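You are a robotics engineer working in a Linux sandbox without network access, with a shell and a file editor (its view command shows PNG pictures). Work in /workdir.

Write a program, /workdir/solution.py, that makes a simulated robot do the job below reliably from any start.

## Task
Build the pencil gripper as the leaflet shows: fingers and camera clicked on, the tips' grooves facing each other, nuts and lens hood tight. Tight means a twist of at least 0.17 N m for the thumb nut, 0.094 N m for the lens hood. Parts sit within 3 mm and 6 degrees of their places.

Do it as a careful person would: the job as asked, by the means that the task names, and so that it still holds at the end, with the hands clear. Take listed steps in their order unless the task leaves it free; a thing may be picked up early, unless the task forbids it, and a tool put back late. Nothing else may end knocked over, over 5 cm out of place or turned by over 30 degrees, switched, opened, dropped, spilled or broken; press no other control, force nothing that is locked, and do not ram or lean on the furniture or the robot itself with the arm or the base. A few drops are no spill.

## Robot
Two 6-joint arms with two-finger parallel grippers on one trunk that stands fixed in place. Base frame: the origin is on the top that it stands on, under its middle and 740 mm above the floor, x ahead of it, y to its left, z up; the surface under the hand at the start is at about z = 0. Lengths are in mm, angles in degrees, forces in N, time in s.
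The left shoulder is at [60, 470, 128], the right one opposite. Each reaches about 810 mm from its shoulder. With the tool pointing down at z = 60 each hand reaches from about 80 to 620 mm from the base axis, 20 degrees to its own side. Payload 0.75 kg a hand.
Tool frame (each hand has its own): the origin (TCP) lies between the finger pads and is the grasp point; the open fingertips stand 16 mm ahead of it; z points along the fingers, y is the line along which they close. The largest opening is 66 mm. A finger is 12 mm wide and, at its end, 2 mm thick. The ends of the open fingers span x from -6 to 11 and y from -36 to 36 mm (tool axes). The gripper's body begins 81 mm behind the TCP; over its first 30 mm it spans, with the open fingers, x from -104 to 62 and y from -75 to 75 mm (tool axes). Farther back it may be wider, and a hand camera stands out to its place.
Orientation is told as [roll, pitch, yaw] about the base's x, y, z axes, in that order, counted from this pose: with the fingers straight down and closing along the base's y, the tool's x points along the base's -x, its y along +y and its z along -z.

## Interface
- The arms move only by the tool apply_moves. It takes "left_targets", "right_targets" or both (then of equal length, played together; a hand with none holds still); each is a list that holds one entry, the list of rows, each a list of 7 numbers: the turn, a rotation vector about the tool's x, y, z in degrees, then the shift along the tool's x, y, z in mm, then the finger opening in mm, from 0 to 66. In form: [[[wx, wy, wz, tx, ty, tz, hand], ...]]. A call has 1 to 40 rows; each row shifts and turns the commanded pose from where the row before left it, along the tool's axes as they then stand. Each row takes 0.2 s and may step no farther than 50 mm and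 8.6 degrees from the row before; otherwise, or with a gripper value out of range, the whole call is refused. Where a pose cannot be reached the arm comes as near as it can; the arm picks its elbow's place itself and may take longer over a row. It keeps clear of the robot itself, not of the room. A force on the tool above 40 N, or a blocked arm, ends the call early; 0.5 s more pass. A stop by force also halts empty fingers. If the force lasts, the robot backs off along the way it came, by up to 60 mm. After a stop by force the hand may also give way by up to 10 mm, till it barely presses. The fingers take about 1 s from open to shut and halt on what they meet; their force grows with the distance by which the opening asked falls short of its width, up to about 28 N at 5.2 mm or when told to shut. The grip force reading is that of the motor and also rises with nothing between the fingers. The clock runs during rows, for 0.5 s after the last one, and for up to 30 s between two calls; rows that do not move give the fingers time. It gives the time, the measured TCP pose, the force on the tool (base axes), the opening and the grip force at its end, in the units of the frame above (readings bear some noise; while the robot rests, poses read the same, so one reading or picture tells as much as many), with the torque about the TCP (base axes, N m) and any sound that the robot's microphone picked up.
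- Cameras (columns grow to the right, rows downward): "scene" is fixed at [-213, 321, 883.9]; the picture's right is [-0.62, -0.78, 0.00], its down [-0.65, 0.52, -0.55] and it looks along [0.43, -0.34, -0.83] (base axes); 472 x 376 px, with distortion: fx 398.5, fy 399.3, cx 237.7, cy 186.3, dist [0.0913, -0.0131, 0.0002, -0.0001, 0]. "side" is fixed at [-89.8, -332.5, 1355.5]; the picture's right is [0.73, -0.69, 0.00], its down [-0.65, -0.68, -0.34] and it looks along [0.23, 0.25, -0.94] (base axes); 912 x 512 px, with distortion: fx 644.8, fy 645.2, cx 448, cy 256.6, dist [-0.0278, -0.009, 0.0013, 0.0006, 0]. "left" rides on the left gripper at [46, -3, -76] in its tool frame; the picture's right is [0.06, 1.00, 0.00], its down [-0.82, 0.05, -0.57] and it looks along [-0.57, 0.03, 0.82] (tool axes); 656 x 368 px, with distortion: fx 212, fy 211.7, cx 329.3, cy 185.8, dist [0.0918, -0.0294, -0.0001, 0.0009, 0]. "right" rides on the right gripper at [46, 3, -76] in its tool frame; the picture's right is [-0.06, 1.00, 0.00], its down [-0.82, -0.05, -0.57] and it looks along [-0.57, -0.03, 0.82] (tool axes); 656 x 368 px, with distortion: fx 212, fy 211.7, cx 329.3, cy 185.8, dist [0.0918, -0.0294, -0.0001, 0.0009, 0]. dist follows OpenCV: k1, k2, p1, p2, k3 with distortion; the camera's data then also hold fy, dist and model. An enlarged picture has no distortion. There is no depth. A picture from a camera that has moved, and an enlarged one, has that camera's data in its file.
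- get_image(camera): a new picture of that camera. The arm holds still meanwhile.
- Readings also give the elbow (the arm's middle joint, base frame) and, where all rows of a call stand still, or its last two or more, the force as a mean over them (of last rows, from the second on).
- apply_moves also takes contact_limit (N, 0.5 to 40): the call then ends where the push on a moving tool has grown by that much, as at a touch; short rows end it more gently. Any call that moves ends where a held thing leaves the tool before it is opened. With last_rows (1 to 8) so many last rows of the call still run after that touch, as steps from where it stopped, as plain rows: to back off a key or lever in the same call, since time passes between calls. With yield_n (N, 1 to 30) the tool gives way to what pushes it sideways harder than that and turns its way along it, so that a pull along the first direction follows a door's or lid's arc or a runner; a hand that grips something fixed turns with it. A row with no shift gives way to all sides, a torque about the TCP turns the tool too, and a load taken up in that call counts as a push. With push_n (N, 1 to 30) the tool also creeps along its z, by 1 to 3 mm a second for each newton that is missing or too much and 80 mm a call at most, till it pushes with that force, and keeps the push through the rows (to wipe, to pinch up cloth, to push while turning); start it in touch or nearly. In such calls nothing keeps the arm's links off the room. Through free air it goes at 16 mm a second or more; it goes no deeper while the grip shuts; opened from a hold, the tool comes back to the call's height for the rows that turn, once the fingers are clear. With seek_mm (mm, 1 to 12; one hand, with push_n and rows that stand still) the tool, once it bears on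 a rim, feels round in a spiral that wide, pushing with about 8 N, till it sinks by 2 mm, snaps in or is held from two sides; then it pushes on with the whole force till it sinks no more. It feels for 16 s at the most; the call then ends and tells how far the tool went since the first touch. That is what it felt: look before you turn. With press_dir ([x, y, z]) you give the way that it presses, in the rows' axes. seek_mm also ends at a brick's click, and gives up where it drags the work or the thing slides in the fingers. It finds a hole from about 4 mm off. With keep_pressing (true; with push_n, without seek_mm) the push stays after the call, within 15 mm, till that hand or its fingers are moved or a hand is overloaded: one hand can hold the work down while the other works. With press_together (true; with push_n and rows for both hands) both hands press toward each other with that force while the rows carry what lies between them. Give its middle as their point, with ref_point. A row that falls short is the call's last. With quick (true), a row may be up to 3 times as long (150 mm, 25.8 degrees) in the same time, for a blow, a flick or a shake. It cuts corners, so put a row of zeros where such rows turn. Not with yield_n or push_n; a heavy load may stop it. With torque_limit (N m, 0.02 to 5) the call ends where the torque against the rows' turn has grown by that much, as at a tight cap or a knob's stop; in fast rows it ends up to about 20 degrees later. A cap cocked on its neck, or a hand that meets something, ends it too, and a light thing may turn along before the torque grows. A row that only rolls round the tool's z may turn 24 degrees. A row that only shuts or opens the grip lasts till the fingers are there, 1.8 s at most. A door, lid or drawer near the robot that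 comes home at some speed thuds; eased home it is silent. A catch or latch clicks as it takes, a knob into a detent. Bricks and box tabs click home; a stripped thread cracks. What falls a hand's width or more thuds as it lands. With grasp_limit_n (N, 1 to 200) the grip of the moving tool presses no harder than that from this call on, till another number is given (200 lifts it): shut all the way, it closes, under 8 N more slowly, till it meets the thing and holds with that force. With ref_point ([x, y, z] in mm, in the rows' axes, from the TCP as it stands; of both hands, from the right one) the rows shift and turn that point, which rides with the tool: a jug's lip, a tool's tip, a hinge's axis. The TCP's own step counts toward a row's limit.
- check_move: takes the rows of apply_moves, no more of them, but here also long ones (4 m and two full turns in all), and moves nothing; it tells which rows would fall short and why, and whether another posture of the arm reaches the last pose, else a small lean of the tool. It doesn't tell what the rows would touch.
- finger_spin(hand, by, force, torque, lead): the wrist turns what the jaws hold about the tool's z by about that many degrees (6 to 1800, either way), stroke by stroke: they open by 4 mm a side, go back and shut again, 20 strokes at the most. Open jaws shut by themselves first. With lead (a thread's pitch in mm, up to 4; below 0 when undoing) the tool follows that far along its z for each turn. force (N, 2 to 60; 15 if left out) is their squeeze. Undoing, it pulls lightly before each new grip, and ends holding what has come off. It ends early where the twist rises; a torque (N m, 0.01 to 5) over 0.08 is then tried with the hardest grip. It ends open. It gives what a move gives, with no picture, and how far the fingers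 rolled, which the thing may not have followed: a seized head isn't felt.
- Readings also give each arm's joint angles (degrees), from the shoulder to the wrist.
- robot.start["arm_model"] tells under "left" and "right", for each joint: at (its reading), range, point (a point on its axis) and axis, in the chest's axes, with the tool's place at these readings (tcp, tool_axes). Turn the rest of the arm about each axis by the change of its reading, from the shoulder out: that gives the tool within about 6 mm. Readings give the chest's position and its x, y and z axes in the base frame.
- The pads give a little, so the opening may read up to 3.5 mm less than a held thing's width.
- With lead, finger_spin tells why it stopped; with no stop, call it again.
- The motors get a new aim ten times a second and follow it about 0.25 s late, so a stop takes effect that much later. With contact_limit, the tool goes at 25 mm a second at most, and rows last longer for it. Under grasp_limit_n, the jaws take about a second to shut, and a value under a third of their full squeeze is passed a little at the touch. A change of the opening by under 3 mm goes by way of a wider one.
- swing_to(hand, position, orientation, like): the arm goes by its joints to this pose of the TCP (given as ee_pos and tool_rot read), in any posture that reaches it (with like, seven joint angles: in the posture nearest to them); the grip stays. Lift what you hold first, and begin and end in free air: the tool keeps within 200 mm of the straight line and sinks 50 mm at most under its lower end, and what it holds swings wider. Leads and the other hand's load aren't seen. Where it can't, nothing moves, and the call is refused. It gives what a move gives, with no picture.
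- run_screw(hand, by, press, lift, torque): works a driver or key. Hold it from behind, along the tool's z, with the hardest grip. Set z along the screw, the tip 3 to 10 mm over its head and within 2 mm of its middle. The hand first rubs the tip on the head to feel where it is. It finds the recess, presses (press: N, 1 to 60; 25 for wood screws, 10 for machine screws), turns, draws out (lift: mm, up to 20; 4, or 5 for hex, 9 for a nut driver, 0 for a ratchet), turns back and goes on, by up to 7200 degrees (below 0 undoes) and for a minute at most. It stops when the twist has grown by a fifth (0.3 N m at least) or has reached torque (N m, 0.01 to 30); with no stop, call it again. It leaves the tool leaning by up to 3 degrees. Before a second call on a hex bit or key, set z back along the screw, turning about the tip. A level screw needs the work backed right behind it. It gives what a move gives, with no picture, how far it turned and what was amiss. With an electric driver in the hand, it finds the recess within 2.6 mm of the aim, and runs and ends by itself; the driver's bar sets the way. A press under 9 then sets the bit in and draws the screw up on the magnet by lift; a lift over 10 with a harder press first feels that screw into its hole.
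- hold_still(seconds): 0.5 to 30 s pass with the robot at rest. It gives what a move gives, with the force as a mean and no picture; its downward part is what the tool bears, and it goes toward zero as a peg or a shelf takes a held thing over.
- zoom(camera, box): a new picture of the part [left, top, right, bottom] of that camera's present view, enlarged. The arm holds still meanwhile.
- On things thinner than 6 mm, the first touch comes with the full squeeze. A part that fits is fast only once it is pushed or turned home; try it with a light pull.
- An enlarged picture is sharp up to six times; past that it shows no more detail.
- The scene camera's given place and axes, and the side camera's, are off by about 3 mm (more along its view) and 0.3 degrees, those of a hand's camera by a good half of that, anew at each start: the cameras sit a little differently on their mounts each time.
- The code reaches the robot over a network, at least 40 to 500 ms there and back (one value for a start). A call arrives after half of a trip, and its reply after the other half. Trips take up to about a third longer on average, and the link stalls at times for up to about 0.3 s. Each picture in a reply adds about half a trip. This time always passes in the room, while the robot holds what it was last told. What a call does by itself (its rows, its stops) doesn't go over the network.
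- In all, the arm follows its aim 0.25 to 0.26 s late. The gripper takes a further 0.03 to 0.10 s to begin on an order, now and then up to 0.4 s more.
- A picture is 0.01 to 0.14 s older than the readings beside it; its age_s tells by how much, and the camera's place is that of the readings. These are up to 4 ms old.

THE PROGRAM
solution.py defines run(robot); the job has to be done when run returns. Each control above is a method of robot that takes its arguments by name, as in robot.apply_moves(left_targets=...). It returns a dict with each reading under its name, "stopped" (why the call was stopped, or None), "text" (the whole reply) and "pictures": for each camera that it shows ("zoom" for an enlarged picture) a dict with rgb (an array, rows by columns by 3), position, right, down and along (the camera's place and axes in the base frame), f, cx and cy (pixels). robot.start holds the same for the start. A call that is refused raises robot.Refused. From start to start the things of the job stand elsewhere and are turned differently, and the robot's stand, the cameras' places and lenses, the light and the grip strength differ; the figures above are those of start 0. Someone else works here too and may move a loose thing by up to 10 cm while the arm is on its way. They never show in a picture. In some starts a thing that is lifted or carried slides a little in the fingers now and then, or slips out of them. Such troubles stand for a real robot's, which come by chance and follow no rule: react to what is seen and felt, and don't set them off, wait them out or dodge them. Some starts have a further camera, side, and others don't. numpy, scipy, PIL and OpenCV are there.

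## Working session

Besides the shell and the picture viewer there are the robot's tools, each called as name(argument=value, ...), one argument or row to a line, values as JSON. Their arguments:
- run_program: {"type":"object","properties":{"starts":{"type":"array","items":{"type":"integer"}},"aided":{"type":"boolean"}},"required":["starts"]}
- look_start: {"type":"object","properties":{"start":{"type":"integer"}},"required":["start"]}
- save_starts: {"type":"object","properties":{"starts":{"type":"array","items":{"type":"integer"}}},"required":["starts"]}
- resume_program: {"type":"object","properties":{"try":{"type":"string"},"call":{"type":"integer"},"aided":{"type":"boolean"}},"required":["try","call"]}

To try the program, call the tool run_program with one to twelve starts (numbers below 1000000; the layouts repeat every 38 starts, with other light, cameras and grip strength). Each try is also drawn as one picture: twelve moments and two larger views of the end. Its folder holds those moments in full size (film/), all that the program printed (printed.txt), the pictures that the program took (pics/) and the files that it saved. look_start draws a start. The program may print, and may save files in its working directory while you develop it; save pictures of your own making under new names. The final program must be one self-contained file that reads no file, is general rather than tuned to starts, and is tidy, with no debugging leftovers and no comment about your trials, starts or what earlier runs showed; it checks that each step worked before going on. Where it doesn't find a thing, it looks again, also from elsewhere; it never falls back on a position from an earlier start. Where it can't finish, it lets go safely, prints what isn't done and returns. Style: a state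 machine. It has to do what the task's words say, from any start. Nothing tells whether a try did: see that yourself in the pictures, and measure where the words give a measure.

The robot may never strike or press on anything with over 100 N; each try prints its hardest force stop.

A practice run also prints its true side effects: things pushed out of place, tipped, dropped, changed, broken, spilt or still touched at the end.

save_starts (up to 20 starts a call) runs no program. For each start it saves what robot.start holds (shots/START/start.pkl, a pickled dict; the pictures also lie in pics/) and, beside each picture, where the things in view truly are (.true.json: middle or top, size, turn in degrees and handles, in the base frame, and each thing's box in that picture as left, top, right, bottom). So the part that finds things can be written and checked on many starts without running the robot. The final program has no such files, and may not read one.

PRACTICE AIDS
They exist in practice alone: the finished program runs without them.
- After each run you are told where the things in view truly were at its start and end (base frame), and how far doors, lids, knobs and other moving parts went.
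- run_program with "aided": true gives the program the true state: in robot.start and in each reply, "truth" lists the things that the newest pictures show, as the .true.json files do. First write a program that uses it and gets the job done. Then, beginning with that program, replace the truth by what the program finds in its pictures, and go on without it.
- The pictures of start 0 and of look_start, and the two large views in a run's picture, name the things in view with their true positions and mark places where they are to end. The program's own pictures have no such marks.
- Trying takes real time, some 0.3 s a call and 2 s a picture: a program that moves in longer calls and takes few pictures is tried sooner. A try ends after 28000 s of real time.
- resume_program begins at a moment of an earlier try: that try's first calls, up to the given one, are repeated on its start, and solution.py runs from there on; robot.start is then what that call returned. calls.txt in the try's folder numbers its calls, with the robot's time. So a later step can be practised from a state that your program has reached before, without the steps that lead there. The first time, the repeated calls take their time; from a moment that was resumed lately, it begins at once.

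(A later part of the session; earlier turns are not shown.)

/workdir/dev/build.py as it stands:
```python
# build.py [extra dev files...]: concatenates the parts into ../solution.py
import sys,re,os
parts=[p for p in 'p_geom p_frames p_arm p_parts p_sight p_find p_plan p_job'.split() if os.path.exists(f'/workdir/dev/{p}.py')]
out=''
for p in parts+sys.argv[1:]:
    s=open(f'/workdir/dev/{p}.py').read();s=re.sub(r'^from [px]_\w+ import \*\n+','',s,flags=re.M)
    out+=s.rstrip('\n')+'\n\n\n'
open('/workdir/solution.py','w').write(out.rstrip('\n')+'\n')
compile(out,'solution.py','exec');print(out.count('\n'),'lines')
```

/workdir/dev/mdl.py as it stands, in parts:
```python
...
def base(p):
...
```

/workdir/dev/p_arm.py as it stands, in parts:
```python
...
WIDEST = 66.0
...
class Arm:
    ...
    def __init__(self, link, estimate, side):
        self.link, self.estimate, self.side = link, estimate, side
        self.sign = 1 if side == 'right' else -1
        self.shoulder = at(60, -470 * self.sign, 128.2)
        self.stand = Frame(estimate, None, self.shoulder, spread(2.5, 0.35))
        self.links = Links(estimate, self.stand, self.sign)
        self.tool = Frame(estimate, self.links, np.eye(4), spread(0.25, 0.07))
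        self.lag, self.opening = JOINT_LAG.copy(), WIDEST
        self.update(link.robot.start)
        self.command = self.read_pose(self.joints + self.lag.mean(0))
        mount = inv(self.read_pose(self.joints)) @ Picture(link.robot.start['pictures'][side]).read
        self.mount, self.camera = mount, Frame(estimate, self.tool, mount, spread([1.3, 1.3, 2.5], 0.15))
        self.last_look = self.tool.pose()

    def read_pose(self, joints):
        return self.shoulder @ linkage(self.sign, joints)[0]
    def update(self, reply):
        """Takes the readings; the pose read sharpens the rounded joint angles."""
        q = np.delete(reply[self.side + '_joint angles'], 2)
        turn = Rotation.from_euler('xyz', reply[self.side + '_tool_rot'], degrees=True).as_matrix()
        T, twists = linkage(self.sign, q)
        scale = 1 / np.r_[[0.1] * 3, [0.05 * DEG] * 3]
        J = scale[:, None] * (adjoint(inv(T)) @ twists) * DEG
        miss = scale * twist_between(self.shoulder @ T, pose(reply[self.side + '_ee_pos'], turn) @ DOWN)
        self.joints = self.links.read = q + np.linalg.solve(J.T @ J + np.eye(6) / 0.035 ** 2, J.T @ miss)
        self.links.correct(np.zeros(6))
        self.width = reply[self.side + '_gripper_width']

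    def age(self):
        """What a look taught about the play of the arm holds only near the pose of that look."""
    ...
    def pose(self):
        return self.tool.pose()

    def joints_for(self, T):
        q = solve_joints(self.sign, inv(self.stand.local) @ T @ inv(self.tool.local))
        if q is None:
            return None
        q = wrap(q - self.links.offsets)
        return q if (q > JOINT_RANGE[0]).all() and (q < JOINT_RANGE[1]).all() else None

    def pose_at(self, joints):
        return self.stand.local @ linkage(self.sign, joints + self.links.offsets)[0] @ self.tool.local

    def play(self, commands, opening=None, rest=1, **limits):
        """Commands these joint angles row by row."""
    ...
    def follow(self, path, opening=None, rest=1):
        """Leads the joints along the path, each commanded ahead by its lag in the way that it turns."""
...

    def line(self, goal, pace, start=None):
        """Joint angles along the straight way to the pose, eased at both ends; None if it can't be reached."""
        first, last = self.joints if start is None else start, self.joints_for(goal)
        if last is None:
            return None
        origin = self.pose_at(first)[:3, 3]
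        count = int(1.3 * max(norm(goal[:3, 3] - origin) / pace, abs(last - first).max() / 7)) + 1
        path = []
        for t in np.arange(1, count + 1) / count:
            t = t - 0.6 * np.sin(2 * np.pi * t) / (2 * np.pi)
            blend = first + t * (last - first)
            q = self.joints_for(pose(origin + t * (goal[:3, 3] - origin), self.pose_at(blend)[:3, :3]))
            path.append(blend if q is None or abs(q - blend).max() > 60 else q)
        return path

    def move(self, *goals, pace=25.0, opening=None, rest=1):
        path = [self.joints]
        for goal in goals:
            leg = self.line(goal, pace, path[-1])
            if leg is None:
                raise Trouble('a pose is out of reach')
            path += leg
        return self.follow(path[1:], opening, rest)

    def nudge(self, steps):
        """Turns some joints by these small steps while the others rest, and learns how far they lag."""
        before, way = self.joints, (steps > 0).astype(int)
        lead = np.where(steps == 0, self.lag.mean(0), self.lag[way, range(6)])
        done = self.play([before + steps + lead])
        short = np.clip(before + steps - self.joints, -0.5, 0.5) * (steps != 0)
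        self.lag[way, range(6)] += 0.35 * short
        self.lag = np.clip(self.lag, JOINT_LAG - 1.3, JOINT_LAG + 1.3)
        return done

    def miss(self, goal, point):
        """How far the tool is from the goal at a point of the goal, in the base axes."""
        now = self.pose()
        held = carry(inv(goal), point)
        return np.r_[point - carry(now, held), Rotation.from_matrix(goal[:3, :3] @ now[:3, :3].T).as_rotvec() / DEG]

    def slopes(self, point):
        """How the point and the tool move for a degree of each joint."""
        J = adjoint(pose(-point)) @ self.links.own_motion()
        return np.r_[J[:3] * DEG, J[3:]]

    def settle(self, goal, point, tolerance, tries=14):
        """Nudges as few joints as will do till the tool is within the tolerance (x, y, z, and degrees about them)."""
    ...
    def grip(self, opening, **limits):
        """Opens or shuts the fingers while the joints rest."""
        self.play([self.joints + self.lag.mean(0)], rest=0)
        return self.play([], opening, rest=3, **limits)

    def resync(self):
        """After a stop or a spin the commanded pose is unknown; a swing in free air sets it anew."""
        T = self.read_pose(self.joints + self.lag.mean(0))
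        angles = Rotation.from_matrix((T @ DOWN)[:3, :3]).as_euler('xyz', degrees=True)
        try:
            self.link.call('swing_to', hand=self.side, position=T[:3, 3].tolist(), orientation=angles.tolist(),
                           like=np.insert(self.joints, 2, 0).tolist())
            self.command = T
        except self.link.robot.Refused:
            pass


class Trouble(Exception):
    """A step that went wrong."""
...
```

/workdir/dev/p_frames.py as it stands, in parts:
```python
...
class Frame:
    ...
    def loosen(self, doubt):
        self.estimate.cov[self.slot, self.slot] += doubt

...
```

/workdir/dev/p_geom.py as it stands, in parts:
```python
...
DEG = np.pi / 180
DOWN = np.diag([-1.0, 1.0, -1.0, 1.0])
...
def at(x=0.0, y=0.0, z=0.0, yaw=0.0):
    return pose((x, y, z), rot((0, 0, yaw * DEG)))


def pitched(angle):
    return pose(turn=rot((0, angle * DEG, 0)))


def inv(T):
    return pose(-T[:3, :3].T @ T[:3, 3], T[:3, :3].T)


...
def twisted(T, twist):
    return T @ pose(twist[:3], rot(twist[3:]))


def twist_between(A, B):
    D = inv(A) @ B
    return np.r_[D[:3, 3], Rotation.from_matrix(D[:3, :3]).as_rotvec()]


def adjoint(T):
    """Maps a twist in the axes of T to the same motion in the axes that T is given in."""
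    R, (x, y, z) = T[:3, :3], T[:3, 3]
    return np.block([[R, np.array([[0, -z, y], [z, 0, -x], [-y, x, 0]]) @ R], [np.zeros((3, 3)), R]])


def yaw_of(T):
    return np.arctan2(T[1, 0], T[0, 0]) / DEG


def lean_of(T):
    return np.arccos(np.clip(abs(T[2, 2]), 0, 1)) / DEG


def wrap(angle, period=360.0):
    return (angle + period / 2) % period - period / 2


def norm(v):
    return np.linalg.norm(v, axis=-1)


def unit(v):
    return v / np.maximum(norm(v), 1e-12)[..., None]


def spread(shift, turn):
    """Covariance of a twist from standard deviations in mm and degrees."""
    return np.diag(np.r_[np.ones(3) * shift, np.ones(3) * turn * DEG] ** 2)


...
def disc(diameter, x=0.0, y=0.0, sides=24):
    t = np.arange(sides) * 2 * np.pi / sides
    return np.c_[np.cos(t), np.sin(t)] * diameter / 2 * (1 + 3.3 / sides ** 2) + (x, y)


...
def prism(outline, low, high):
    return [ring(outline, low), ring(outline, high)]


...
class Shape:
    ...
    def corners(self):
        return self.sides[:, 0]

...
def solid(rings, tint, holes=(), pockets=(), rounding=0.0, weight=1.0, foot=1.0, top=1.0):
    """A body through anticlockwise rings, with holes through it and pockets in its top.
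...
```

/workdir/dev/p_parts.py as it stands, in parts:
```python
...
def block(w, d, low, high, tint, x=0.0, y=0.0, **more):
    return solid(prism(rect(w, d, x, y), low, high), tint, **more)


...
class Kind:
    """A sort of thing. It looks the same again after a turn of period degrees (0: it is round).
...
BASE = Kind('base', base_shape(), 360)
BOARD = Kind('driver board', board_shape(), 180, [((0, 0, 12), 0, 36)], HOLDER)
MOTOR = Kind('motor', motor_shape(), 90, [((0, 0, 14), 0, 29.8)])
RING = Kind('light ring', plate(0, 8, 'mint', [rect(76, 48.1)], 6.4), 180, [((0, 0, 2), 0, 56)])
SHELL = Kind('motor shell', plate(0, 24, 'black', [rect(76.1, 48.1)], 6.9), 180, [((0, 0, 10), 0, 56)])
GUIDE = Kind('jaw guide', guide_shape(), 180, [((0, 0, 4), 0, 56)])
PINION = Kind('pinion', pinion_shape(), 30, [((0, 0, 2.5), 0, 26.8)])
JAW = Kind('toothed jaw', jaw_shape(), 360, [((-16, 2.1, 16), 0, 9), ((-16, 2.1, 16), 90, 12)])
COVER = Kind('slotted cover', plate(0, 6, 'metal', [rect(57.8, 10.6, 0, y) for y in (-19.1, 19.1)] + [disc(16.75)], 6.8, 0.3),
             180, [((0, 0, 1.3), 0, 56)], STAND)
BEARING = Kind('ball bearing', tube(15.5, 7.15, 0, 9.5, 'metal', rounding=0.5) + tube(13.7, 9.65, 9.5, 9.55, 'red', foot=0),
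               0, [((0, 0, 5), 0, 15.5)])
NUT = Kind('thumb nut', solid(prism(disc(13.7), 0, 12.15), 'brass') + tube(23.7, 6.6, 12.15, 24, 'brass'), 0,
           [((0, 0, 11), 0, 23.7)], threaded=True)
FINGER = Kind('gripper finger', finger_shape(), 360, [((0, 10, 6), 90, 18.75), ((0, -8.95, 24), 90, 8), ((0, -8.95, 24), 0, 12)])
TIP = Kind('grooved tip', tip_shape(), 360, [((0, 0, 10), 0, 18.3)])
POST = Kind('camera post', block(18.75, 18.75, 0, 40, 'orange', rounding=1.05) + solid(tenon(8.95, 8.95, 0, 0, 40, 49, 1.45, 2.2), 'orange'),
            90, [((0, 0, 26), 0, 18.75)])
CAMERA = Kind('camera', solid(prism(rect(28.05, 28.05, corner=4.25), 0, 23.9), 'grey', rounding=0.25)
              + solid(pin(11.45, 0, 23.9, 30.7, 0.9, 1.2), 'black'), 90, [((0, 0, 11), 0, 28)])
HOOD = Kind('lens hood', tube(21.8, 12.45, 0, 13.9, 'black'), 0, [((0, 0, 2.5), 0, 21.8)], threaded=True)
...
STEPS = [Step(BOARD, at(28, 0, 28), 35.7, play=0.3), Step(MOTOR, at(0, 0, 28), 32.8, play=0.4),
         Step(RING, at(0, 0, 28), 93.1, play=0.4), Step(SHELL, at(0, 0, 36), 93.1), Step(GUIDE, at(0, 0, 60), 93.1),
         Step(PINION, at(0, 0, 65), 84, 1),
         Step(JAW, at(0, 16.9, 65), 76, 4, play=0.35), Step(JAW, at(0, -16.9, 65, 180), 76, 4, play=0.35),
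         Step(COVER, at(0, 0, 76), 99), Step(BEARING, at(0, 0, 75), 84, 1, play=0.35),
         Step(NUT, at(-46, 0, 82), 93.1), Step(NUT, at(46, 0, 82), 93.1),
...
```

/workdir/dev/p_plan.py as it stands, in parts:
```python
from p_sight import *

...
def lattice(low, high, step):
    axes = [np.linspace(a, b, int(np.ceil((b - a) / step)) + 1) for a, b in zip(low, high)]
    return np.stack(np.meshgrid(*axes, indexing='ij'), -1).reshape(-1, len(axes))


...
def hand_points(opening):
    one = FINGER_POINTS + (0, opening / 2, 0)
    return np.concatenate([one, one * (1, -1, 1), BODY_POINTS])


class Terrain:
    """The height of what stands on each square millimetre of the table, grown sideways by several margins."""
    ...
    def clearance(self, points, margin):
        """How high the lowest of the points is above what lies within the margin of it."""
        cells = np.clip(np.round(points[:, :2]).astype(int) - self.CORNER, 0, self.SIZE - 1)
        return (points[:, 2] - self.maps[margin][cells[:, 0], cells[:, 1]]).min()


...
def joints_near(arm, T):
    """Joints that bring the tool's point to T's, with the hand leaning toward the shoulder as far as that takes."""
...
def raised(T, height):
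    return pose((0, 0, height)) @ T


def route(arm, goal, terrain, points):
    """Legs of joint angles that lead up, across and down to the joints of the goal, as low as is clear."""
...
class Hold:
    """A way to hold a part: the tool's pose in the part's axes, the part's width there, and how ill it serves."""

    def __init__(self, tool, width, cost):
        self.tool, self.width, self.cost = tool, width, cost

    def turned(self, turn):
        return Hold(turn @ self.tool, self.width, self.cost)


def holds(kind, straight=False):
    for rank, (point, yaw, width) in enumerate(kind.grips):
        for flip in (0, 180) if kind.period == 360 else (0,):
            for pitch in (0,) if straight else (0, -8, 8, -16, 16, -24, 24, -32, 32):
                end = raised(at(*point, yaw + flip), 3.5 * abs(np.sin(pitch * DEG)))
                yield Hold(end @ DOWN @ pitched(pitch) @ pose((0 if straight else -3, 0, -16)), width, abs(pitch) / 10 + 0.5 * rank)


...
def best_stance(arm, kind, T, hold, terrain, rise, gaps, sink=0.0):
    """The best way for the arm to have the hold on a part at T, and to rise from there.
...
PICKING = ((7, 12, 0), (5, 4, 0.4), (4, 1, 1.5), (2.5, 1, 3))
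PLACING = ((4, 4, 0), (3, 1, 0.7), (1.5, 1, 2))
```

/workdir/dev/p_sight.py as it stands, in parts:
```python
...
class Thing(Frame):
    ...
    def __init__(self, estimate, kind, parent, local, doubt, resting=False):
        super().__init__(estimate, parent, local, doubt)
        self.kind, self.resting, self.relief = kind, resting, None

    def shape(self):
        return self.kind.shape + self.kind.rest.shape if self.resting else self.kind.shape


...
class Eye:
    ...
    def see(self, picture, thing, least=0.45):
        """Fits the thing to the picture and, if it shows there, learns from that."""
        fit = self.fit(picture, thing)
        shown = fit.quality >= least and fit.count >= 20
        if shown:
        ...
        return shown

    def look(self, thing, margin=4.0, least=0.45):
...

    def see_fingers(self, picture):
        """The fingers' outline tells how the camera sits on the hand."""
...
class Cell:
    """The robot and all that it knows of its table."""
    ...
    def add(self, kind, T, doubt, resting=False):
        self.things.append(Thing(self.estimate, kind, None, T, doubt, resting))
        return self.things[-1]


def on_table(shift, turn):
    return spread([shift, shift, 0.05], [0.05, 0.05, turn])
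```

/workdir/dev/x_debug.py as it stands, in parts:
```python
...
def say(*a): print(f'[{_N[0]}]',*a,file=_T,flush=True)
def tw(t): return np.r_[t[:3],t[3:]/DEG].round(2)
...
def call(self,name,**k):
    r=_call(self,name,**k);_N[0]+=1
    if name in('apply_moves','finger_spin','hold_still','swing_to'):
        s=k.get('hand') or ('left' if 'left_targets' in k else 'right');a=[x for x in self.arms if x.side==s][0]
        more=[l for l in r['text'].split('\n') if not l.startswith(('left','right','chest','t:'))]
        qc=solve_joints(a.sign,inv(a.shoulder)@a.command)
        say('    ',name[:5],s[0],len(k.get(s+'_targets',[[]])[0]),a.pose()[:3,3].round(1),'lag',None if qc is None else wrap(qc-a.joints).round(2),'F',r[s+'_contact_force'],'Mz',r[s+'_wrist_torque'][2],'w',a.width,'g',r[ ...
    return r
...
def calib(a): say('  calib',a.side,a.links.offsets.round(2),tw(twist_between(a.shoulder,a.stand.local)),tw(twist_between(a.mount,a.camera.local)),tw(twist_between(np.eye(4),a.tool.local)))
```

```bash
cd /workdir/dev && python - <<'E'
s=open('p_arm.py').read()
s=s.replace("""                self.command = self.read_pose(self.joints + self.lag.mean(0))
                return False
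        return True
""","""                self.command, self.unsure = self.read_pose(self.joints), True
                return False
        return True
""")
s=s.replace("""        self.last_look = self.tool.pose()

    def read_pose""","""        self.last_look, self.unsure = self.tool.pose(), True

    def read_pose""")
s=s.replace("""            self.command = T
        except""","""            self.command, self.unsure = T, False
        except""")
s=s.replace("""        self.width = reply[self.side + '_gripper_width']
""","""        self.width = reply[self.side + '_gripper_width']
        self.force = np.array(reply.get(self.side + '_mean force', reply[self.side + '_contact_force']))
""")
a=s.index("    def line(self");b=s.index("    def nudge(self")
s=s[:a]+'''    def paced(self, leg, pace):
        """Rows along a leg of joint angles, eased at both ends."""
        leg = np.array(leg)
        shifts = norm(np.diff([self.pose_at(q)[:3, 3] for q in leg], axis=0))
        along = np.r_[0, np.cumsum(np.maximum(shifts / pace, abs(np.diff(leg, axis=0)).max(1) / 6) + 1e-9)]
        t = np.linspace(0, 1, int(1.3 * along[-1]) + 2)[1:]
        t = (t - 0.6 * np.sin(2 * np.pi * t) / (2 * np.pi)) * along[-1]
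        return list(np.array([np.interp(t, along, column) for column in leg.T]).T)

    def glide(self, legs, pace, opening=None, rest=1):
        return self.follow([q for leg in legs for q in self.paced(leg, pace)], opening, rest)

    def move(self, goal, pace=10.0, opening=None, rest=1):
        """A short, straight move."""
        here = self.pose()
        whole = twist_between(here, goal)
        leg = [self.joints_for(twisted(here, t * whole)) for t in np.linspace(0, 1, int(norm(whole[:3]) / 8) + 2)[1:]]
        if any(q is None for q in leg):
            raise Trouble('a pose is out of reach')
        return self.glide([[self.joints] + leg], pace, opening, rest)

    def dip(self, depth):
        """Lowers the tool by the shoulder alone, which keeps it best in line."""
        command = self.joints + self.lag.mean(0)
        command[1] = self.joints[1] + self.lag[1, 1] + depth / self.dip_rate()
        return self.play([command], rest=3)

    def dip_rate(self):
        return -self.slopes(self.pose()[:3, 3])[2, 1]

'''+s[b:]
open('p_arm.py','w').write(s)
E
cat > p_job.py <<'E'
from p_plan import *

# ---------------------------------------------------------------- the job

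class Errand:
    """An arm takes a part and brings it to its seat, or to a spot on the table where it can be taken better."""

    def __init__(self, arm, part, hold, take, put, spot=None):
        self.arm, self.part, self.take, self.put, self.spot = arm, part, take, put, spot
        self.hold, self.turn = hold.turned(take.turn), put.turn @ inv(take.turn)
        self.cost = hold.cost + take.cost + put.cost

    def grasp_pose(self):
        return self.part.pose() @ self.hold.tool


class Job:
    """The state machine. Each state is a method that returns the next one."""

    def __init__(self, robot):
        self.cell = Cell(robot)
        self.base, self.mounted, self.errand = None, [], None

    def run(self):
        state = self.survey
        while state is not None:
            try:
                state = state()
            except Trouble as trouble:
                state = self.recover(trouble)

    # ---- helpers

    @property
    def step(self):
        return STEPS[len(self.mounted)]

    def loose(self, kind):
        return [thing for thing in self.cell.things if thing.kind is kind and thing.parent is None]

    def terrain(self, without=None):
        return Terrain([thing for thing in self.cell.things if thing is not without and not thing.held])

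    def seat(self, index):
        """Where the part of that step belongs, going by how the parts that take it have come to sit."""
        step = STEPS[index]
        seat = step.seat
        if step.on is not None:
            mouth = at(*step.lead[:2], step.entry - seat[2, 3])
            found = self.mounted[step.on].local @ inv(STEPS[step.on].seat) @ seat @ mouth
            seat = at(*found[:2, 3], step.entry, yaw_of(seat if step.kind is PINION else found)) @ inv(mouth)
        if step.kind is JAW:
            pinion = self.mounted[5].local
            seat = seat @ at(x=(inv(seat) @ pinion)[0, 3] - PITCH_RADIUS * wrap(yaw_of(pinion), 30) * DEG)
        return self.base.pose() @ seat

    def travel(self, arm, T, opening=None):
        """Takes the hand and what it holds through free air to the pose, or as near as the arm's length allows."""
        if arm.unsure:
            arm.resync()
        goal = joints_near(arm, T)
        if goal is None:
            raise Trouble('a pose is out of reach')
        points = [hand_points(arm.width), hand_points(arm.width if opening is None else opening)]
        points += [carry(thing.local, lattice(thing.kind.low, thing.kind.high, 12)) for thing in self.cell.things if thing.parent is arm.tool]
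        up, level, down = route(arm, goal, self.terrain(), np.concatenate(points))
        legs = [up, level, down]
        if not (arm.glide(legs, 25, rest=2) if opening is None else arm.glide(legs[:1], 25, rest=0) and arm.glide(legs[1:], 25, opening, 2)):
            raise Trouble('a move was stopped')

    def park(self, arm):
        home = at(270, -450 * arm.sign, 280) @ DOWN
        if norm(arm.pose()[:3, 3] - home[:3, 3]) > 30:
            self.travel(arm, home)

    # ---- choosing

    def plan(self, parts, arms):
        """The best errand that brings one of the parts to its seat, or else nearer to it."""
        step, seat = self.step, self.seat(len(self.mounted))
        kind, rise = step.kind, step.entry + 6 - step.seat[2, 3]
        best, takes, puts = None, [], []
        terrain = self.terrain()
        for arm in self.cell.arms:
            for index, hold in enumerate(holds(kind)):
                if hold.straight or not kind.threaded:
                    puts.append((arm, index, hold, best_stance(arm, kind, seat, hold, terrain, rise, PLACING, 3 * (kind is BEARING))))
        for part in parts:
            terrain = self.terrain(part)
            for arm in arms:
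                for index, hold in enumerate(holds(kind)):
                    takes.append((part, arm, index, hold, best_stance(arm, kind, part.pose(), hold, terrain, 20, PICKING)))
        direct = [Errand(arm, part, hold, take, put) for part, arm, index, hold, take in takes for other, same, _, put in puts
                  if other is arm and same == index and take.cost + put.cost < np.inf]
        best = min(direct, key=lambda errand: errand.cost, default=None)
        if (best is None or best.cost > RELAY_COST + 2) and kind is not BOARD:
            relay = self.plan_relay(takes, puts)
            if relay is not None and (best is None or relay.cost + RELAY_COST < best.cost):
                best = relay
        if best is None:
            raise Trouble(f'no way was found to take the {kind.name} to its seat')
        return best

    def plan_relay(self, takes, puts):
        takes = sorted((each for each in takes if each[-1].cost < np.inf), key=lambda each: each[3].cost + each[4].cost)[:3]
        puts = sorted((each for each in puts if each[-1].cost < np.inf), key=lambda each: each[2].cost + each[3].cost)[:3]
        kind, best, terrain = self.step.kind, None, self.terrain()
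        footprint = lattice(kind.low - (8, 8, 0), (*kind.high[:2] + 8, 0), 12)
        places = sorted(lattice((90, -200), (400, 200), 25), key=lambda place: norm((place - (170, 0)) * (0.5, 1)))
        for x, y in places:
            for yaw in range(0, kind.period or 1, 30):
                spot = at(x, y, 0, yaw)
                if terrain.clearance(carry(spot, footprint), 12) < 0:
                    continue
                onward = min([hold.cost + put.cost + best_stance(arm, kind, spot, hold, terrain, 20, PICKING).cost
                              for arm, _, hold, put in puts], default=np.inf)
                for part, arm, _, hold, take in takes * (onward < (np.inf if best is None else best.cost)):
                    put = best_stance(arm, kind, spot, hold, terrain, 20, PICKING)
                    if put.cost < np.inf and (best is None or hold.cost + take.cost + put.cost + onward < best.cost):
                        best = Errand(arm, part, hold, take, put, spot)
                        best.cost += onward
            if best is not None and best.cost < takes[0][3].cost + takes[0][4].cost + puts[0][2].cost + puts[0][3].cost + 0.7:
                break
        return best

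    # ---- states

    def choose(self):
        if len(self.mounted) == len(STEPS):
            return self.finish
        self.errand = self.plan(self.loose(self.step.kind), self.cell.arms)
        return self.approach

    def approach(self):
        arm, part = self.errand.arm, self.errand.part
        for other in self.cell.arms:
            if other is not arm:
                self.park(other)
        for _ in range(2):
            aim = self.errand.grasp_pose()
            self.travel(arm, raised(aim, 45), WIDEST)
            if not arm.eye.look(part, 8):
                raise Trouble(f'the {part.kind.name} is not where it was')
            self.errand = self.plan([part], [arm])
            change = twist_between(aim, self.errand.grasp_pose())
            if norm(change[:3]) < 12 and norm(change[3:]) < 20 * DEG:
                return self.grasp
        self.travel(arm, raised(self.errand.grasp_pose(), 45))
        return self.grasp

    def grasp(self):
        errand = self.errand
        arm, part, tool = errand.arm, errand.part, errand.grasp_pose()
        arm.follow([joints_near(arm, raised(tool, 40))], errand.take.opening, rest=3)
        arm.glide([[arm.joints] + [joints_near(arm, raised(tool, dz)) for dz in (30, 20, 10, 2)]], 8)
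        arm.settle(tool, carry(tool, (0, 0, 16)), (0.8, 0.8, 0.7, 1.5, 1.5, 1.5), 6)
        arm.grip(0)
        if not errand.hold.width - 4.5 < arm.width < errand.hold.width + 1.5:
            arm.grip(errand.take.opening)
            raise Trouble(f'the grip on the {part.kind.name} is not as wide as it should be')
        self.cell.take_up(part, arm, errand.hold.tool)
        if not arm.glide([[arm.joints] + [joints_near(arm, raised(arm.pose(), dz)) for dz in (10, 20)]], 8):
            raise Trouble('the lift was stopped')
        return self.carry

    def target(self, height):
        """The tool's pose that has the part over its place with its origin at this height."""
        errand = self.errand
        place = (self.seat(len(self.mounted)) if errand.spot is None else errand.spot) @ errand.turn
        return raised(place, height - place[2, 3]) @ inv(errand.part.local)

    def height(self):
        return carry(self.errand.part.pose(), self.step.lead)[2]

    def sight(self, margin):
        """Looks at the held part and at what takes it."""
        arm, part = self.errand.arm, self.errand.part
        picture = arm.eye.aim(carry(part.pose(), part.kind.shape.corners()), margin)
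        before = part.local
        part.loosen(in_hand(part, 1.0, 2.0))
        if not arm.eye.see(picture, part):
            part.loosen(in_hand(part, 4.0, 10.0))
            if not arm.eye.see(picture, part):
                raise Trouble(f'the {part.kind.name} is not seen in the hand')
        if self.errand.spot is None:
            plates = [thing for thing in self.mounted if thing.kind in (RING, SHELL, GUIDE, COVER)]
            for thing in dict.fromkeys([self.base] + plates[-1:] + ([] if self.step.on is None else [self.mounted[self.step.on]])):
                arm.eye.see(picture, thing, 0.5)

    def carry(self):
        errand = self.errand
        if errand.spot is not None:
            self.travel(errand.arm, self.target(20))
            self.sight(8)
            return self.set_down
        self.travel(errand.arm, self.target(self.step.entry + 14))
        self.sight(45)
        return self.align

    def set_down(self):
        errand = self.errand
        arm = errand.arm
        arm.move(self.target(3), 6)
        arm.move(self.target(-1.5), 3, rest=3)
        arm.grip(errand.put.opening)
        where = errand.part.pose()
        self.cell.put_down(errand.part, None, at(*where[:2, 3], 0, yaw_of(where)), on_table(1.5, 3))
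        self.withdraw(arm)
        return self.choose

    def withdraw(self, arm):
        if not arm.glide([[arm.joints] + [joints_near(arm, raised(arm.pose(), dz)) for dz in (10, 20, 30, 40)]], 8):
            raise Trouble('the way up was stopped')

    def align(self):
        arm, step = self.errand.arm, self.step
        turn = 0.45 if step.kind.radius > 30 else 1.0
        tolerance = np.array([step.play, step.play, 1.0, 0.8, 0.8, turn])
        for attempt in range(4):
            joints = arm.joints_for(self.target(step.entry - 0.5))
            if joints is None:
                raise Trouble('the seat is out of reach')
            ready = arm.pose_at(joints - np.eye(6)[1] * 3.5 / arm.dip_rate())
            lead = carry(ready @ self.errand.part.local, step.lead)
            if attempt == 0:
                arm.move(raised(ready, 1), 5)
            elif abs(arm.miss(ready, lead) / tolerance).max() < 1.3:
                break
            arm.settle(ready, lead, tolerance)
            self.sight(12)
        return self.insert

    def insert(self):
        arm, step = self.errand.arm, self.step
        floor = step.seat[2, 3]
        arm.dip(self.height() - step.entry + 3)
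        stalls = 0
        while stalls < 3:
            before = self.height()
            arm.move(self.target(max(before - 7, floor - 4)), 4, rest=3)
            if before - self.height() < 0.4:
                if self.height() < floor + 1.5:
                    break
                stalls += 1
                self.wiggle(1.0 + stalls)
        return self.press

    def wiggle(self, radius):
        """Circles the command while the part bears lightly on what stops it."""
        arm, centre = self.errand.arm, self.target(self.height() - 3)
        angles = np.linspace(0, 4 * np.pi, 17)
        path = [arm.joints_for(pose(radius * np.sin(t / 4) * np.array([np.cos(t), np.sin(t), 0])) @ centre) for t in angles]
        arm.follow([q for q in path if q is not None], rest=3)

    def press(self):
        arm = self.errand.arm
        for depth in (4, 7, 10):
            arm.move(self.target(self.height() - depth), 3, rest=3)
        return self.tighten if self.step.kind.threaded else self.release

    def tighten(self):
        arm = self.errand.arm
        arm.play([arm.joints + arm.lag.mean(0)])
        for _ in range(3):
            reply = self.cell.link.call('finger_spin', hand=arm.side, by=1800, lead=1.0, torque=0.22 if self.step.kind is NUT else 0.125)
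            if 'tight' in reply['text'] or 'twist' in reply['text']:
                break
        arm.opening, arm.command, arm.unsure = arm.width, arm.read_pose(arm.joints + arm.lag.mean(0)), True
        return self.release

    def release(self):
        errand = self.errand
        arm, part = errand.arm, errand.part
        if not part.kind.threaded:
            arm.grip(errand.put.opening)
        seat = inv(self.base.pose()) @ self.seat(len(self.mounted))
        self.cell.put_down(part, self.base, seat, spread([0.7, 0.7, 2.0], [1.0, 1.0, 1.5]))
        self.mounted.append(part)
        self.withdraw(arm)
        return self.verify

    def verify(self):
        arm, part = self.errand.arm, self.errand.part
        self.travel(arm, raised(arm.pose(), 15), WIDEST)
        picture = arm.eye.aim(carry(part.pose(), part.kind.shape.corners()), 20)
        arm.eye.see(picture, self.base, 0.5)
        arm.eye.see(picture, part)
        return self.choose

    def finish(self):
        for arm in self.cell.arms:
            self.park(arm)

    def recover(self, trouble):
        print('not done:', trouble)


PITCH_RADIUS, RELAY_COST = 12.0, 2.0


def in_hand(part, shift, turn):
    """The doubt of a part that may have slid and turned between the finger pads."""
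    A = adjoint(inv(part.local) @ pose((3, 0, 12)))
    return A @ spread(np.array([1, 0.2, 1]) * shift, np.array([0.25, 1, 0.25]) * turn) @ A.T


def run(robot):
    Job(robot).run()
E
python - <<'E'
s=open('/workdir/dev/p_plan.py').read()
s=s.replace('''    def __init__(self, tool, width, cost):
        self.tool, self.width, self.cost = tool, width, cost

    def turned(self, turn):
        return Hold(turn @ self.tool, self.width, self.cost)


def holds(kind, straight=False):''','''    def __init__(self, tool, width, cost):
        self.tool, self.width, self.cost, self.straight = tool, width, cost, lean_of(tool) < 1

    def turned(self, turn):
        return Hold(turn @ self.tool, self.width, self.cost)


def holds(kind):''')
s=s.replace("for pitch in (0,) if straight else (0, -8,","for pitch in (0, -8,").replace("pose((0 if straight else -3, 0, -16))","pose((0 if kind.threaded and not pitch else -3, 0, -16))")
open('/workdir/dev/p_plan.py','w').write(s)
s=open('/workdir/dev/p_sight.py').read()
s=s.replace("self.kind, self.resting, self.relief = kind, resting, None","self.kind, self.resting, self.relief, self.held = kind, resting, None, False")
s=s.replace('''        return self.things[-1]
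''','''        return self.things[-1]

    def take_up(self, part, arm, hold):
        """The fingers have shut on the part: they centre it and square it, and leave the rest of its pose as it was."""
        if part.resting:
            self.add(part.kind.rest, part.pose(), on_table(1.5, 2))
        pads = pose((3, 0, 12))
        off = twist_between(pads, inv(arm.pose()) @ part.pose() @ hold @ pads) * (1, 0, 1, 0, 1, 0)
        part.resting, part.held = False, True
        part.put(arm.tool, twisted(pads, off) @ inv(hold @ pads), spread(0.1, 0.3))

    def put_down(self, part, parent, local, doubt):
        part.held = False
        part.put(parent, local, doubt)
''')
open('/workdir/dev/p_sight.py','w').write(s)
s=open('/workdir/dev/x_debug.py').read()
s=s.replace('from p_sight import *','from p_job import *')
s=s.replace("""if not l.startswith(('left','right','chest','t:'))]""","""if not l.startswith(('left','right','chest','t:','stops so far'))]""")
s=s.replace("'F',r[s+'_contact_force']","'F',a.force.round(1),'' if not any(t.parent is a.tool for t in _C[0].things) else 'h %.1f'%[t for t in _C[0].things if t.parent is a.tool][0].pose()[2,3]")
s+='''_C=[None];_ci=Cell.__init__
def ci(self,robot): _C[0]=self;_ci(self,robot)
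Cell.__init__=ci
def traced(name):
    f=getattr(Job,name)
    def g(self,*a):
        e=self.errand
        say('==',name,len(self.mounted),'cpu %.0f'%time.process_time(),*a)
        if name=='grasp': say('   plan',e.arm.side,e.part.kind.name,e.part.pose()[:3,3],'cost %.1f'%e.cost,'lean %.0f'%lean_of(e.hold.tool),'w',e.hold.width,'open',e.take.opening,e.put.opening,'yaw %.0f'%yaw_of(e.grasp_pose()@DOWN),'relay' if e.spot is not None else '')
        if name in('insert','press','release'): say('   part vs seat',tw(twist_between(self.seat(len(self.mounted))@e.turn,e.part.pose())),'in hand',tw(twist_between(inv(e.hold.tool),e.part.local)))
        r=f(self,*a)
        if name=='verify': say('   MOUNTED',e.part.kind.name,tw(twist_between(STEPS[len(self.mounted)-1].seat,e.part.local)),'base',self.base.pose()[:3,3],'%.2f'%yaw_of(self.base.pose()));calib(e.arm)
        return r
    setattr(Job,name,g)
for n in 'choose approach grasp carry set_down align insert wiggle press tighten release verify finish recover'.split(): traced(n)
'''
open('/workdir/dev/x_debug.py','w').write(s)
E
cat > x_t2.py <<'E'
from x_debug import *
def watching(point,yaw,distance,lean=0,off=-0.2):
    T=at(yaw=yaw)@DOWN@pitched(lean);return pose(point-carry(T,np.array([46.6,0,-75.9])+unit(np.array([off,0,1]))*distance))@T
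LAY=[(MOTOR,488,218,-159),(BOARD,349,167,-83),(RING,151,64,135),(SHELL,91,262,-96),(GUIDE,217,238,-84),(PINION,288,73,64),(COVER,320,274,-117),(BEARING,177,-109,0),(JAW,255,-281,113),(JAW,247,-176,-59),(TIP,129,-355,74),(TIP,193,-179,-21),(POST,168,-257,127),(NUT,371,85,0),(NUT,329,-391,0),(FINGER,232,-352,-75),(FINGER,390.5,-350.5,-168),(CAMERA,145.5,-37,17),(HOOD,395.2,-29.9,0)]
def setup(self):
    c=self.cell
    self.base=c.add(BASE,at(270,-50,0,-90),spread([3,3,.05],[.02,.02,.5]))
    for k,x,y,yaw in LAY:
        T=at(x,y,-k.rest.low[2] if k.rest else 0,yaw)@at(*-k.centre[:2]);c.add(k,T,on_table(2,2),k.rest is not None)
    c.add(Kind('leaflet',block(150,420,0,265,'white'),360),at(565,-70,0,4),on_table(1,1))
    c.add(Kind('pole',solid(prism(disc(90),0,400),'black'),360),at(0,0,0),on_table(1,1))
def survey(self):
    c=self.cell;setup(self)
    for a in c.arms: a.eye.see_fingers(a.eye.take([200,95,456,239]))
    for a in c.arms: self.park(a)
    for a in c.arms:
        for yaw,d in((0,240),(90*a.sign,200)):
            self.travel(a,watching(carry(self.base.pose(),[0,0,40]),yaw,d));a.eye.look(self.base,20);calib(a)
        self.park(a)
    return self.choose
Job.survey=survey
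E
cat > x_plan.py <<'E'
from x_t2 import *
def run(robot):
    j=Job(robot);setup(j)
    for i,s in enumerate(STEPS):
        t=time.time()
        try: e=j.plan(j.loose(s.kind),j.cell.arms)
        except Trouble as x: print(x);e=None
        if e:
            print(s.kind.name,e.arm.side,'cost %.1f take %.1f put %.1f'%(e.cost,e.take.cost,e.put.cost),'lean %.0f'%lean_of(e.hold.tool),'w',e.hold.width,e.take.opening,e.put.opening,'yaw %.0f -> %.0f'%(yaw_of(e.grasp_pose()@DOWN),yaw_of((j.seat(i) if e.spot is None else e.spot)@e.turn@e.hold.tool@DOWN)),None if e.spot is None else e.spot[:2,3],'%.1fs'%(time.time()-t))
        p=e.part if e else j.loose(s.kind)[0];p.resting=False;p.put(j.base,s.seat,spread(1,1));j.mounted.append(p)
E
python build.py x_debug x_t2 x_plan && python fake.py
```

```text
1541 lines
driver board left cost 1.3 take 0.0 put 0.5 lean 8 w 36 50 44 yaw -83 -> 90 None 0.2s
motor left cost 0.9 take 0.1 put 0.1 lean 8 w 29.8 43.8 37.8 yaw 111 -> 90 None 0.2s
light ring right cost 0.0 take 0.0 put 0.0 lean 0 w 56 66.0 64 yaw 135 -> 90 None 0.1s
motor shell left cost 0.9 take 0.0 put 0.1 lean 8 w 56 66.0 64 yaw -96 -> 90 None 0.1s
jaw guide left cost 0.9 take 0.0 put 0.1 lean 8 w 56 66.0 64 yaw -84 -> 90 None 0.1s
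pinion left cost 1.5 take 0.0 put 0.7 lean 8 w 26.8 40.8 32.8 yaw -56 -> -60 None 0.2s
toothed jaw right cost 0.0 take 0.0 put 0.0 lean 0 w 9 23 17 yaw 121 -> 90 None 0.2s
toothed jaw right cost 0.0 take 0.0 put 0.0 lean 0 w 9 23 17 yaw 113 -> 90 None 0.2s
slotted cover left cost 0.9 take 0.0 put 0.1 lean 8 w 56 66.0 64 yaw -117 -> 90 None 0.1s
ball bearing right cost 0.0 take 0.0 put 0.0 lean 0 w 15.5 29.5 23.5 yaw 45 -> 60 None 0.3s
thumb nut right cost 0.0 take 0.0 put 0.0 lean 0 w 23.7 37.7 31.7 yaw 15 -> 60 None 0.3sTraceback (most recent call last):
  File "/workdir/dev/fake.py", line 30, in <module>
    os.chdir('/tmp/fake');runpy.run_path('/workdir/solution.py')['run'](Fake());print('ran')
                          ~~~~~~~~~~~~~~~~~~~~~~~~~~~~~~~~~~~~~~~~~~~~~^^^^^^^^
  File "/workdir/solution.py", line 1535, in run
    try: e=j.plan(j.loose(s.kind),j.cell.arms)
           ~~~~~~^^^^^^^^^^^^^^^^^^^^^^^^^^^^^
  File "/workdir/solution.py", line 1247, in plan
    relay = self.plan_relay(takes, puts)
  File "/workdir/solution.py", line 1267, in plan_relay
    for part, arm, _, hold, take in takes * (onward < (np.inf if best is None else best.cost)):
                                    ~~~~~~^~~~~~~~~~~~~~~~~~~~~~~~~~~~~~~~~~~~~~~~~~~~~~~~~~~~
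TypeError: can't multiply sequence by non-int of type 'numpy.bool'
```

```bash
cd /workdir/dev && python - <<'E'
s=open('p_job.py').read()
s=s.replace("""                for part, arm, _, hold, take in takes * (onward < (np.inf if best is None else best.cost)):
""","""                if onward >= (np.inf if best is None else best.cost):
                    continue
                for part, arm, _, hold, take in takes:
""")
open('p_job.py','w').write(s)
E
python build.py x_debug x_t2 x_plan && python fake.py | tail -9 && python build.py x_debug x_t2 && python fake.py; tail -5 /tmp/fake/trace.txt | cut -c1-200
```

```text
1543 lines
thumb nut left cost 0.0 take 0.0 put 0.0 lean 0 w 23.7 37.7 37.7 yaw -60 -> -75 [161.54  25.  ] 0.3s
gripper finger right cost 0.5 take 0.0 put 0.0 lean 0 w 8 22 16 yaw 15 -> 0 None 0.2s
gripper finger right cost 0.5 take 0.0 put 0.0 lean 0 w 8 22 16 yaw 102 -> -0 None 0.2s
grooved tip right cost 0.0 take 0.0 put 0.0 lean 0 w 18.3 32.3 26.3 yaw 159 -> 90 None 0.2s
grooved tip right cost 1.9 take 0.2 put 0.0 lean 16 w 18.3 32.3 26.3 yaw 74 -> 90 None 0.1s
camera post right cost 0.8 take 0.0 put 0.8 lean 0 w 18.75 32.75 24.75 yaw 37 -> 180 None 0.1s
camera right cost 0.0 take 0.0 put 0.0 lean 0 w 28 42 36 yaw 107 -> 0 None 0.2s
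lens hood right cost 0.4 take 0.4 put 0.0 lean 0 w 21.8 31.8 29.8 yaw 150 -> 15 None 0.3s
ran
1532 lines
not done: the grip on the driver board is not as wide as it should be
ran
[25]      apply l 1 [347.3 163.4  24.9] lag [-0.03 -1.84 -0.43  0.22 -0.03 -0.11] F [0 0 0]  Mz -0.04 w 50.0 g 0.1  
[26]      apply l 3 [347.3 163.4  24.9] lag [-0.03 -1.84 -0.43  0.22 -0.03 -0.11] F [0 0 0]  Mz -0.04 w 0.0 g 0.1  
[27]      apply l 1 [345.8 166.   17.4] lag [-0.02 -1.84 -0.44  0.22 -0.03 -0.11] F [0 0 0]  Mz -0.04 w 0.0 g 0.1  
[28]      apply l 3 [345.8 166.   17.4] lag [-0.02 -1.84 -0.44  0.22 -0.03 -0.11] F [0 0 0]  Mz -0.04 w 50.0 g 0.1  
[28] == recover 0 cpu 3 the grip on the driver board is not as wide as it should be
```

run_program(
  starts=[0,38],
)

```text
start 0: the program ran to its end; ended at 330 s after 175 calls; force stops 0; side effects: none; picture: runs/016_start0/film.png
truly, at the start (base frame, mm): gripper motor middle [488.0, 218.0, 28.0], turned -159.0 degrees; driver board middle [349.0, 167.0, 18.0], turned -83.0 degrees; light ring middle [151.0, 64.0, 4.0], turned 135.0 degrees; motor shell middle [91.0, 262.0, 12.0], turned -96.0 degrees; jaw guide middle [217.0, 238.0, 8.0], turned -84.0 degrees; pinion middle [288.0, 73.0, 5.0], turned 64.0 degrees; slotted cover middle [320.0, 274.0, 15.0], turned -117.0 degrees; ball bearing middle [177.0, -109.0, 5.0], turned -13.0 degrees; toothed jaw middle [255.0, -281.0, 17.0], turned 113.0 degrees; grooved tip middle [129.0, -355.0, 15.0], turned 74.0 degrees; toothed jaw middle [247.0, -176.0, 17.0], turned -59.0 degrees; grooved tip middle [193.0, -179.0, 15.0], turned -21.0 degrees; camera post middle [168.0, -257.0, 25.0], turned 127.0 degrees; thumb nut middle [371.0, 85.0, 12.0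], turned 35.0 degrees; gripper finger middle [232.0, -352.0, 26.0], turned -75.0 degrees; thumb nut middle [329.0, -391.0, 12.0], turned -73.0 degrees
truly, at the end (base frame, mm): gripper motor middle [270.0, -50.0, 56.0], turned 180.0 degrees; driver board middle [270.0, -77.0, 41.0], turned 90.0 degrees; light ring middle [270.0, -50.0, 32.0], turned 90.0 degrees; motor shell middle [91.0, 262.0, 12.0], turned -96.0 degrees; jaw guide middle [217.0, 238.0, 8.0], turned -84.0 degrees; pinion middle [288.0, 73.0, 5.0], turned 64.0 degrees; slotted cover middle [320.0, 274.0, 15.0], turned -117.0 degrees; ball bearing middle [177.0, -109.0, 5.0], turned -13.0 degrees; toothed jaw middle [255.0, -281.0, 17.0], turned 113.0 degrees; grooved tip middle [129.0, -355.0, 15.0], turned 74.0 degrees; toothed jaw middle [247.0, -176.0, 17.0], turned -59.0 degrees; grooved tip middle [193.0, -179.0, 15.0], turned -21.0 degrees; camera post middle [168.0, -257.0, 25.0], turned 127.0 degrees; thumb nut middle [371.0, 85.0, 12.0], turned 35.0 degrees; gripper finger middle [232.0, -352.0, 26.0], turned -75.0 degrees; thumb nut middle [329.0, -391.0, 12.0], turned -73.0 degrees
not done: a move was stopped

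start 38: the program ran to its end; ended at 169 s after 89 calls; force stops 0; side effects: none; picture: runs/016_start38/film.png
truly, at the start (base frame, mm): gripper motor middle [489.0, 218.0, 28.0], turned -159.0 degrees; driver board middle [349.0, 167.0, 18.0], turned -83.0 degrees; light ring middle [151.0, 64.0, 4.0], turned 135.0 degrees; motor shell middle [91.0, 262.0, 12.0], turned -96.0 degrees; jaw guide middle [217.0, 238.0, 8.0], turned -84.0 degrees; pinion middle [288.0, 73.0, 5.0], turned 64.0 degrees; slotted cover middle [320.0, 274.0, 15.0], turned -117.0 degrees; ball bearing middle [177.0, -109.0, 5.0], turned -13.0 degrees; toothed jaw middle [255.0, -281.0, 17.0], turned 113.0 degrees; grooved tip middle [129.0, -355.0, 15.0], turned 74.0 degrees; toothed jaw middle [247.0, -176.0, 17.0], turned -59.0 degrees; grooved tip middle [193.0, -179.0, 15.0], turned -21.0 degrees; camera post middle [168.0, -257.0, 25.0], turned 127.0 degrees; thumb nut middle [371.0, 85.0, 12.0], turned 35.0 degrees; gripper finger middle [232.0, -352.0, 26.0], turned -75.0 degrees; thumb nut middle [329.0, -391.0, 12.0], turned -74.0 degrees
truly, at the end (base frame, mm): gripper motor middle [444.0, 181.0, 28.0], turned -158.0 degrees; driver board middle [270.0, -77.0, 41.0], turned 90.0 degrees; light ring middle [151.0, 64.0, 4.0], turned 135.0 degrees; motor shell middle [91.0, 262.0, 12.0], turned -96.0 degrees; jaw guide middle [217.0, 238.0, 8.0], turned -84.0 degrees; pinion middle [288.0, 73.0, 5.0], turned 64.0 degrees; slotted cover middle [320.0, 274.0, 15.0], turned -117.0 degrees; ball bearing middle [177.0, -109.0, 5.0], turned -13.0 degrees; toothed jaw middle [255.0, -281.0, 17.0], turned 113.0 degrees; grooved tip middle [129.0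, -355.0, 15.0], turned 74.0 degrees; toothed jaw middle [247.0, -176.0, 17.0], turned -59.0 degrees; grooved tip middle [193.0, -179.0, 15.0], turned -21.0 degrees; camera post middle [168.0, -257.0, 25.0], turned 127.0 degrees; thumb nut middle [371.0, 85.0, 12.0], turned 35.0 degrees; gripper finger middle [232.0, -352.0, 26.0], turned -75.0 degrees; thumb nut middle [329.0, -391.0, 12.0], turned -74.0 degrees
not done: the motor is not where it was
```

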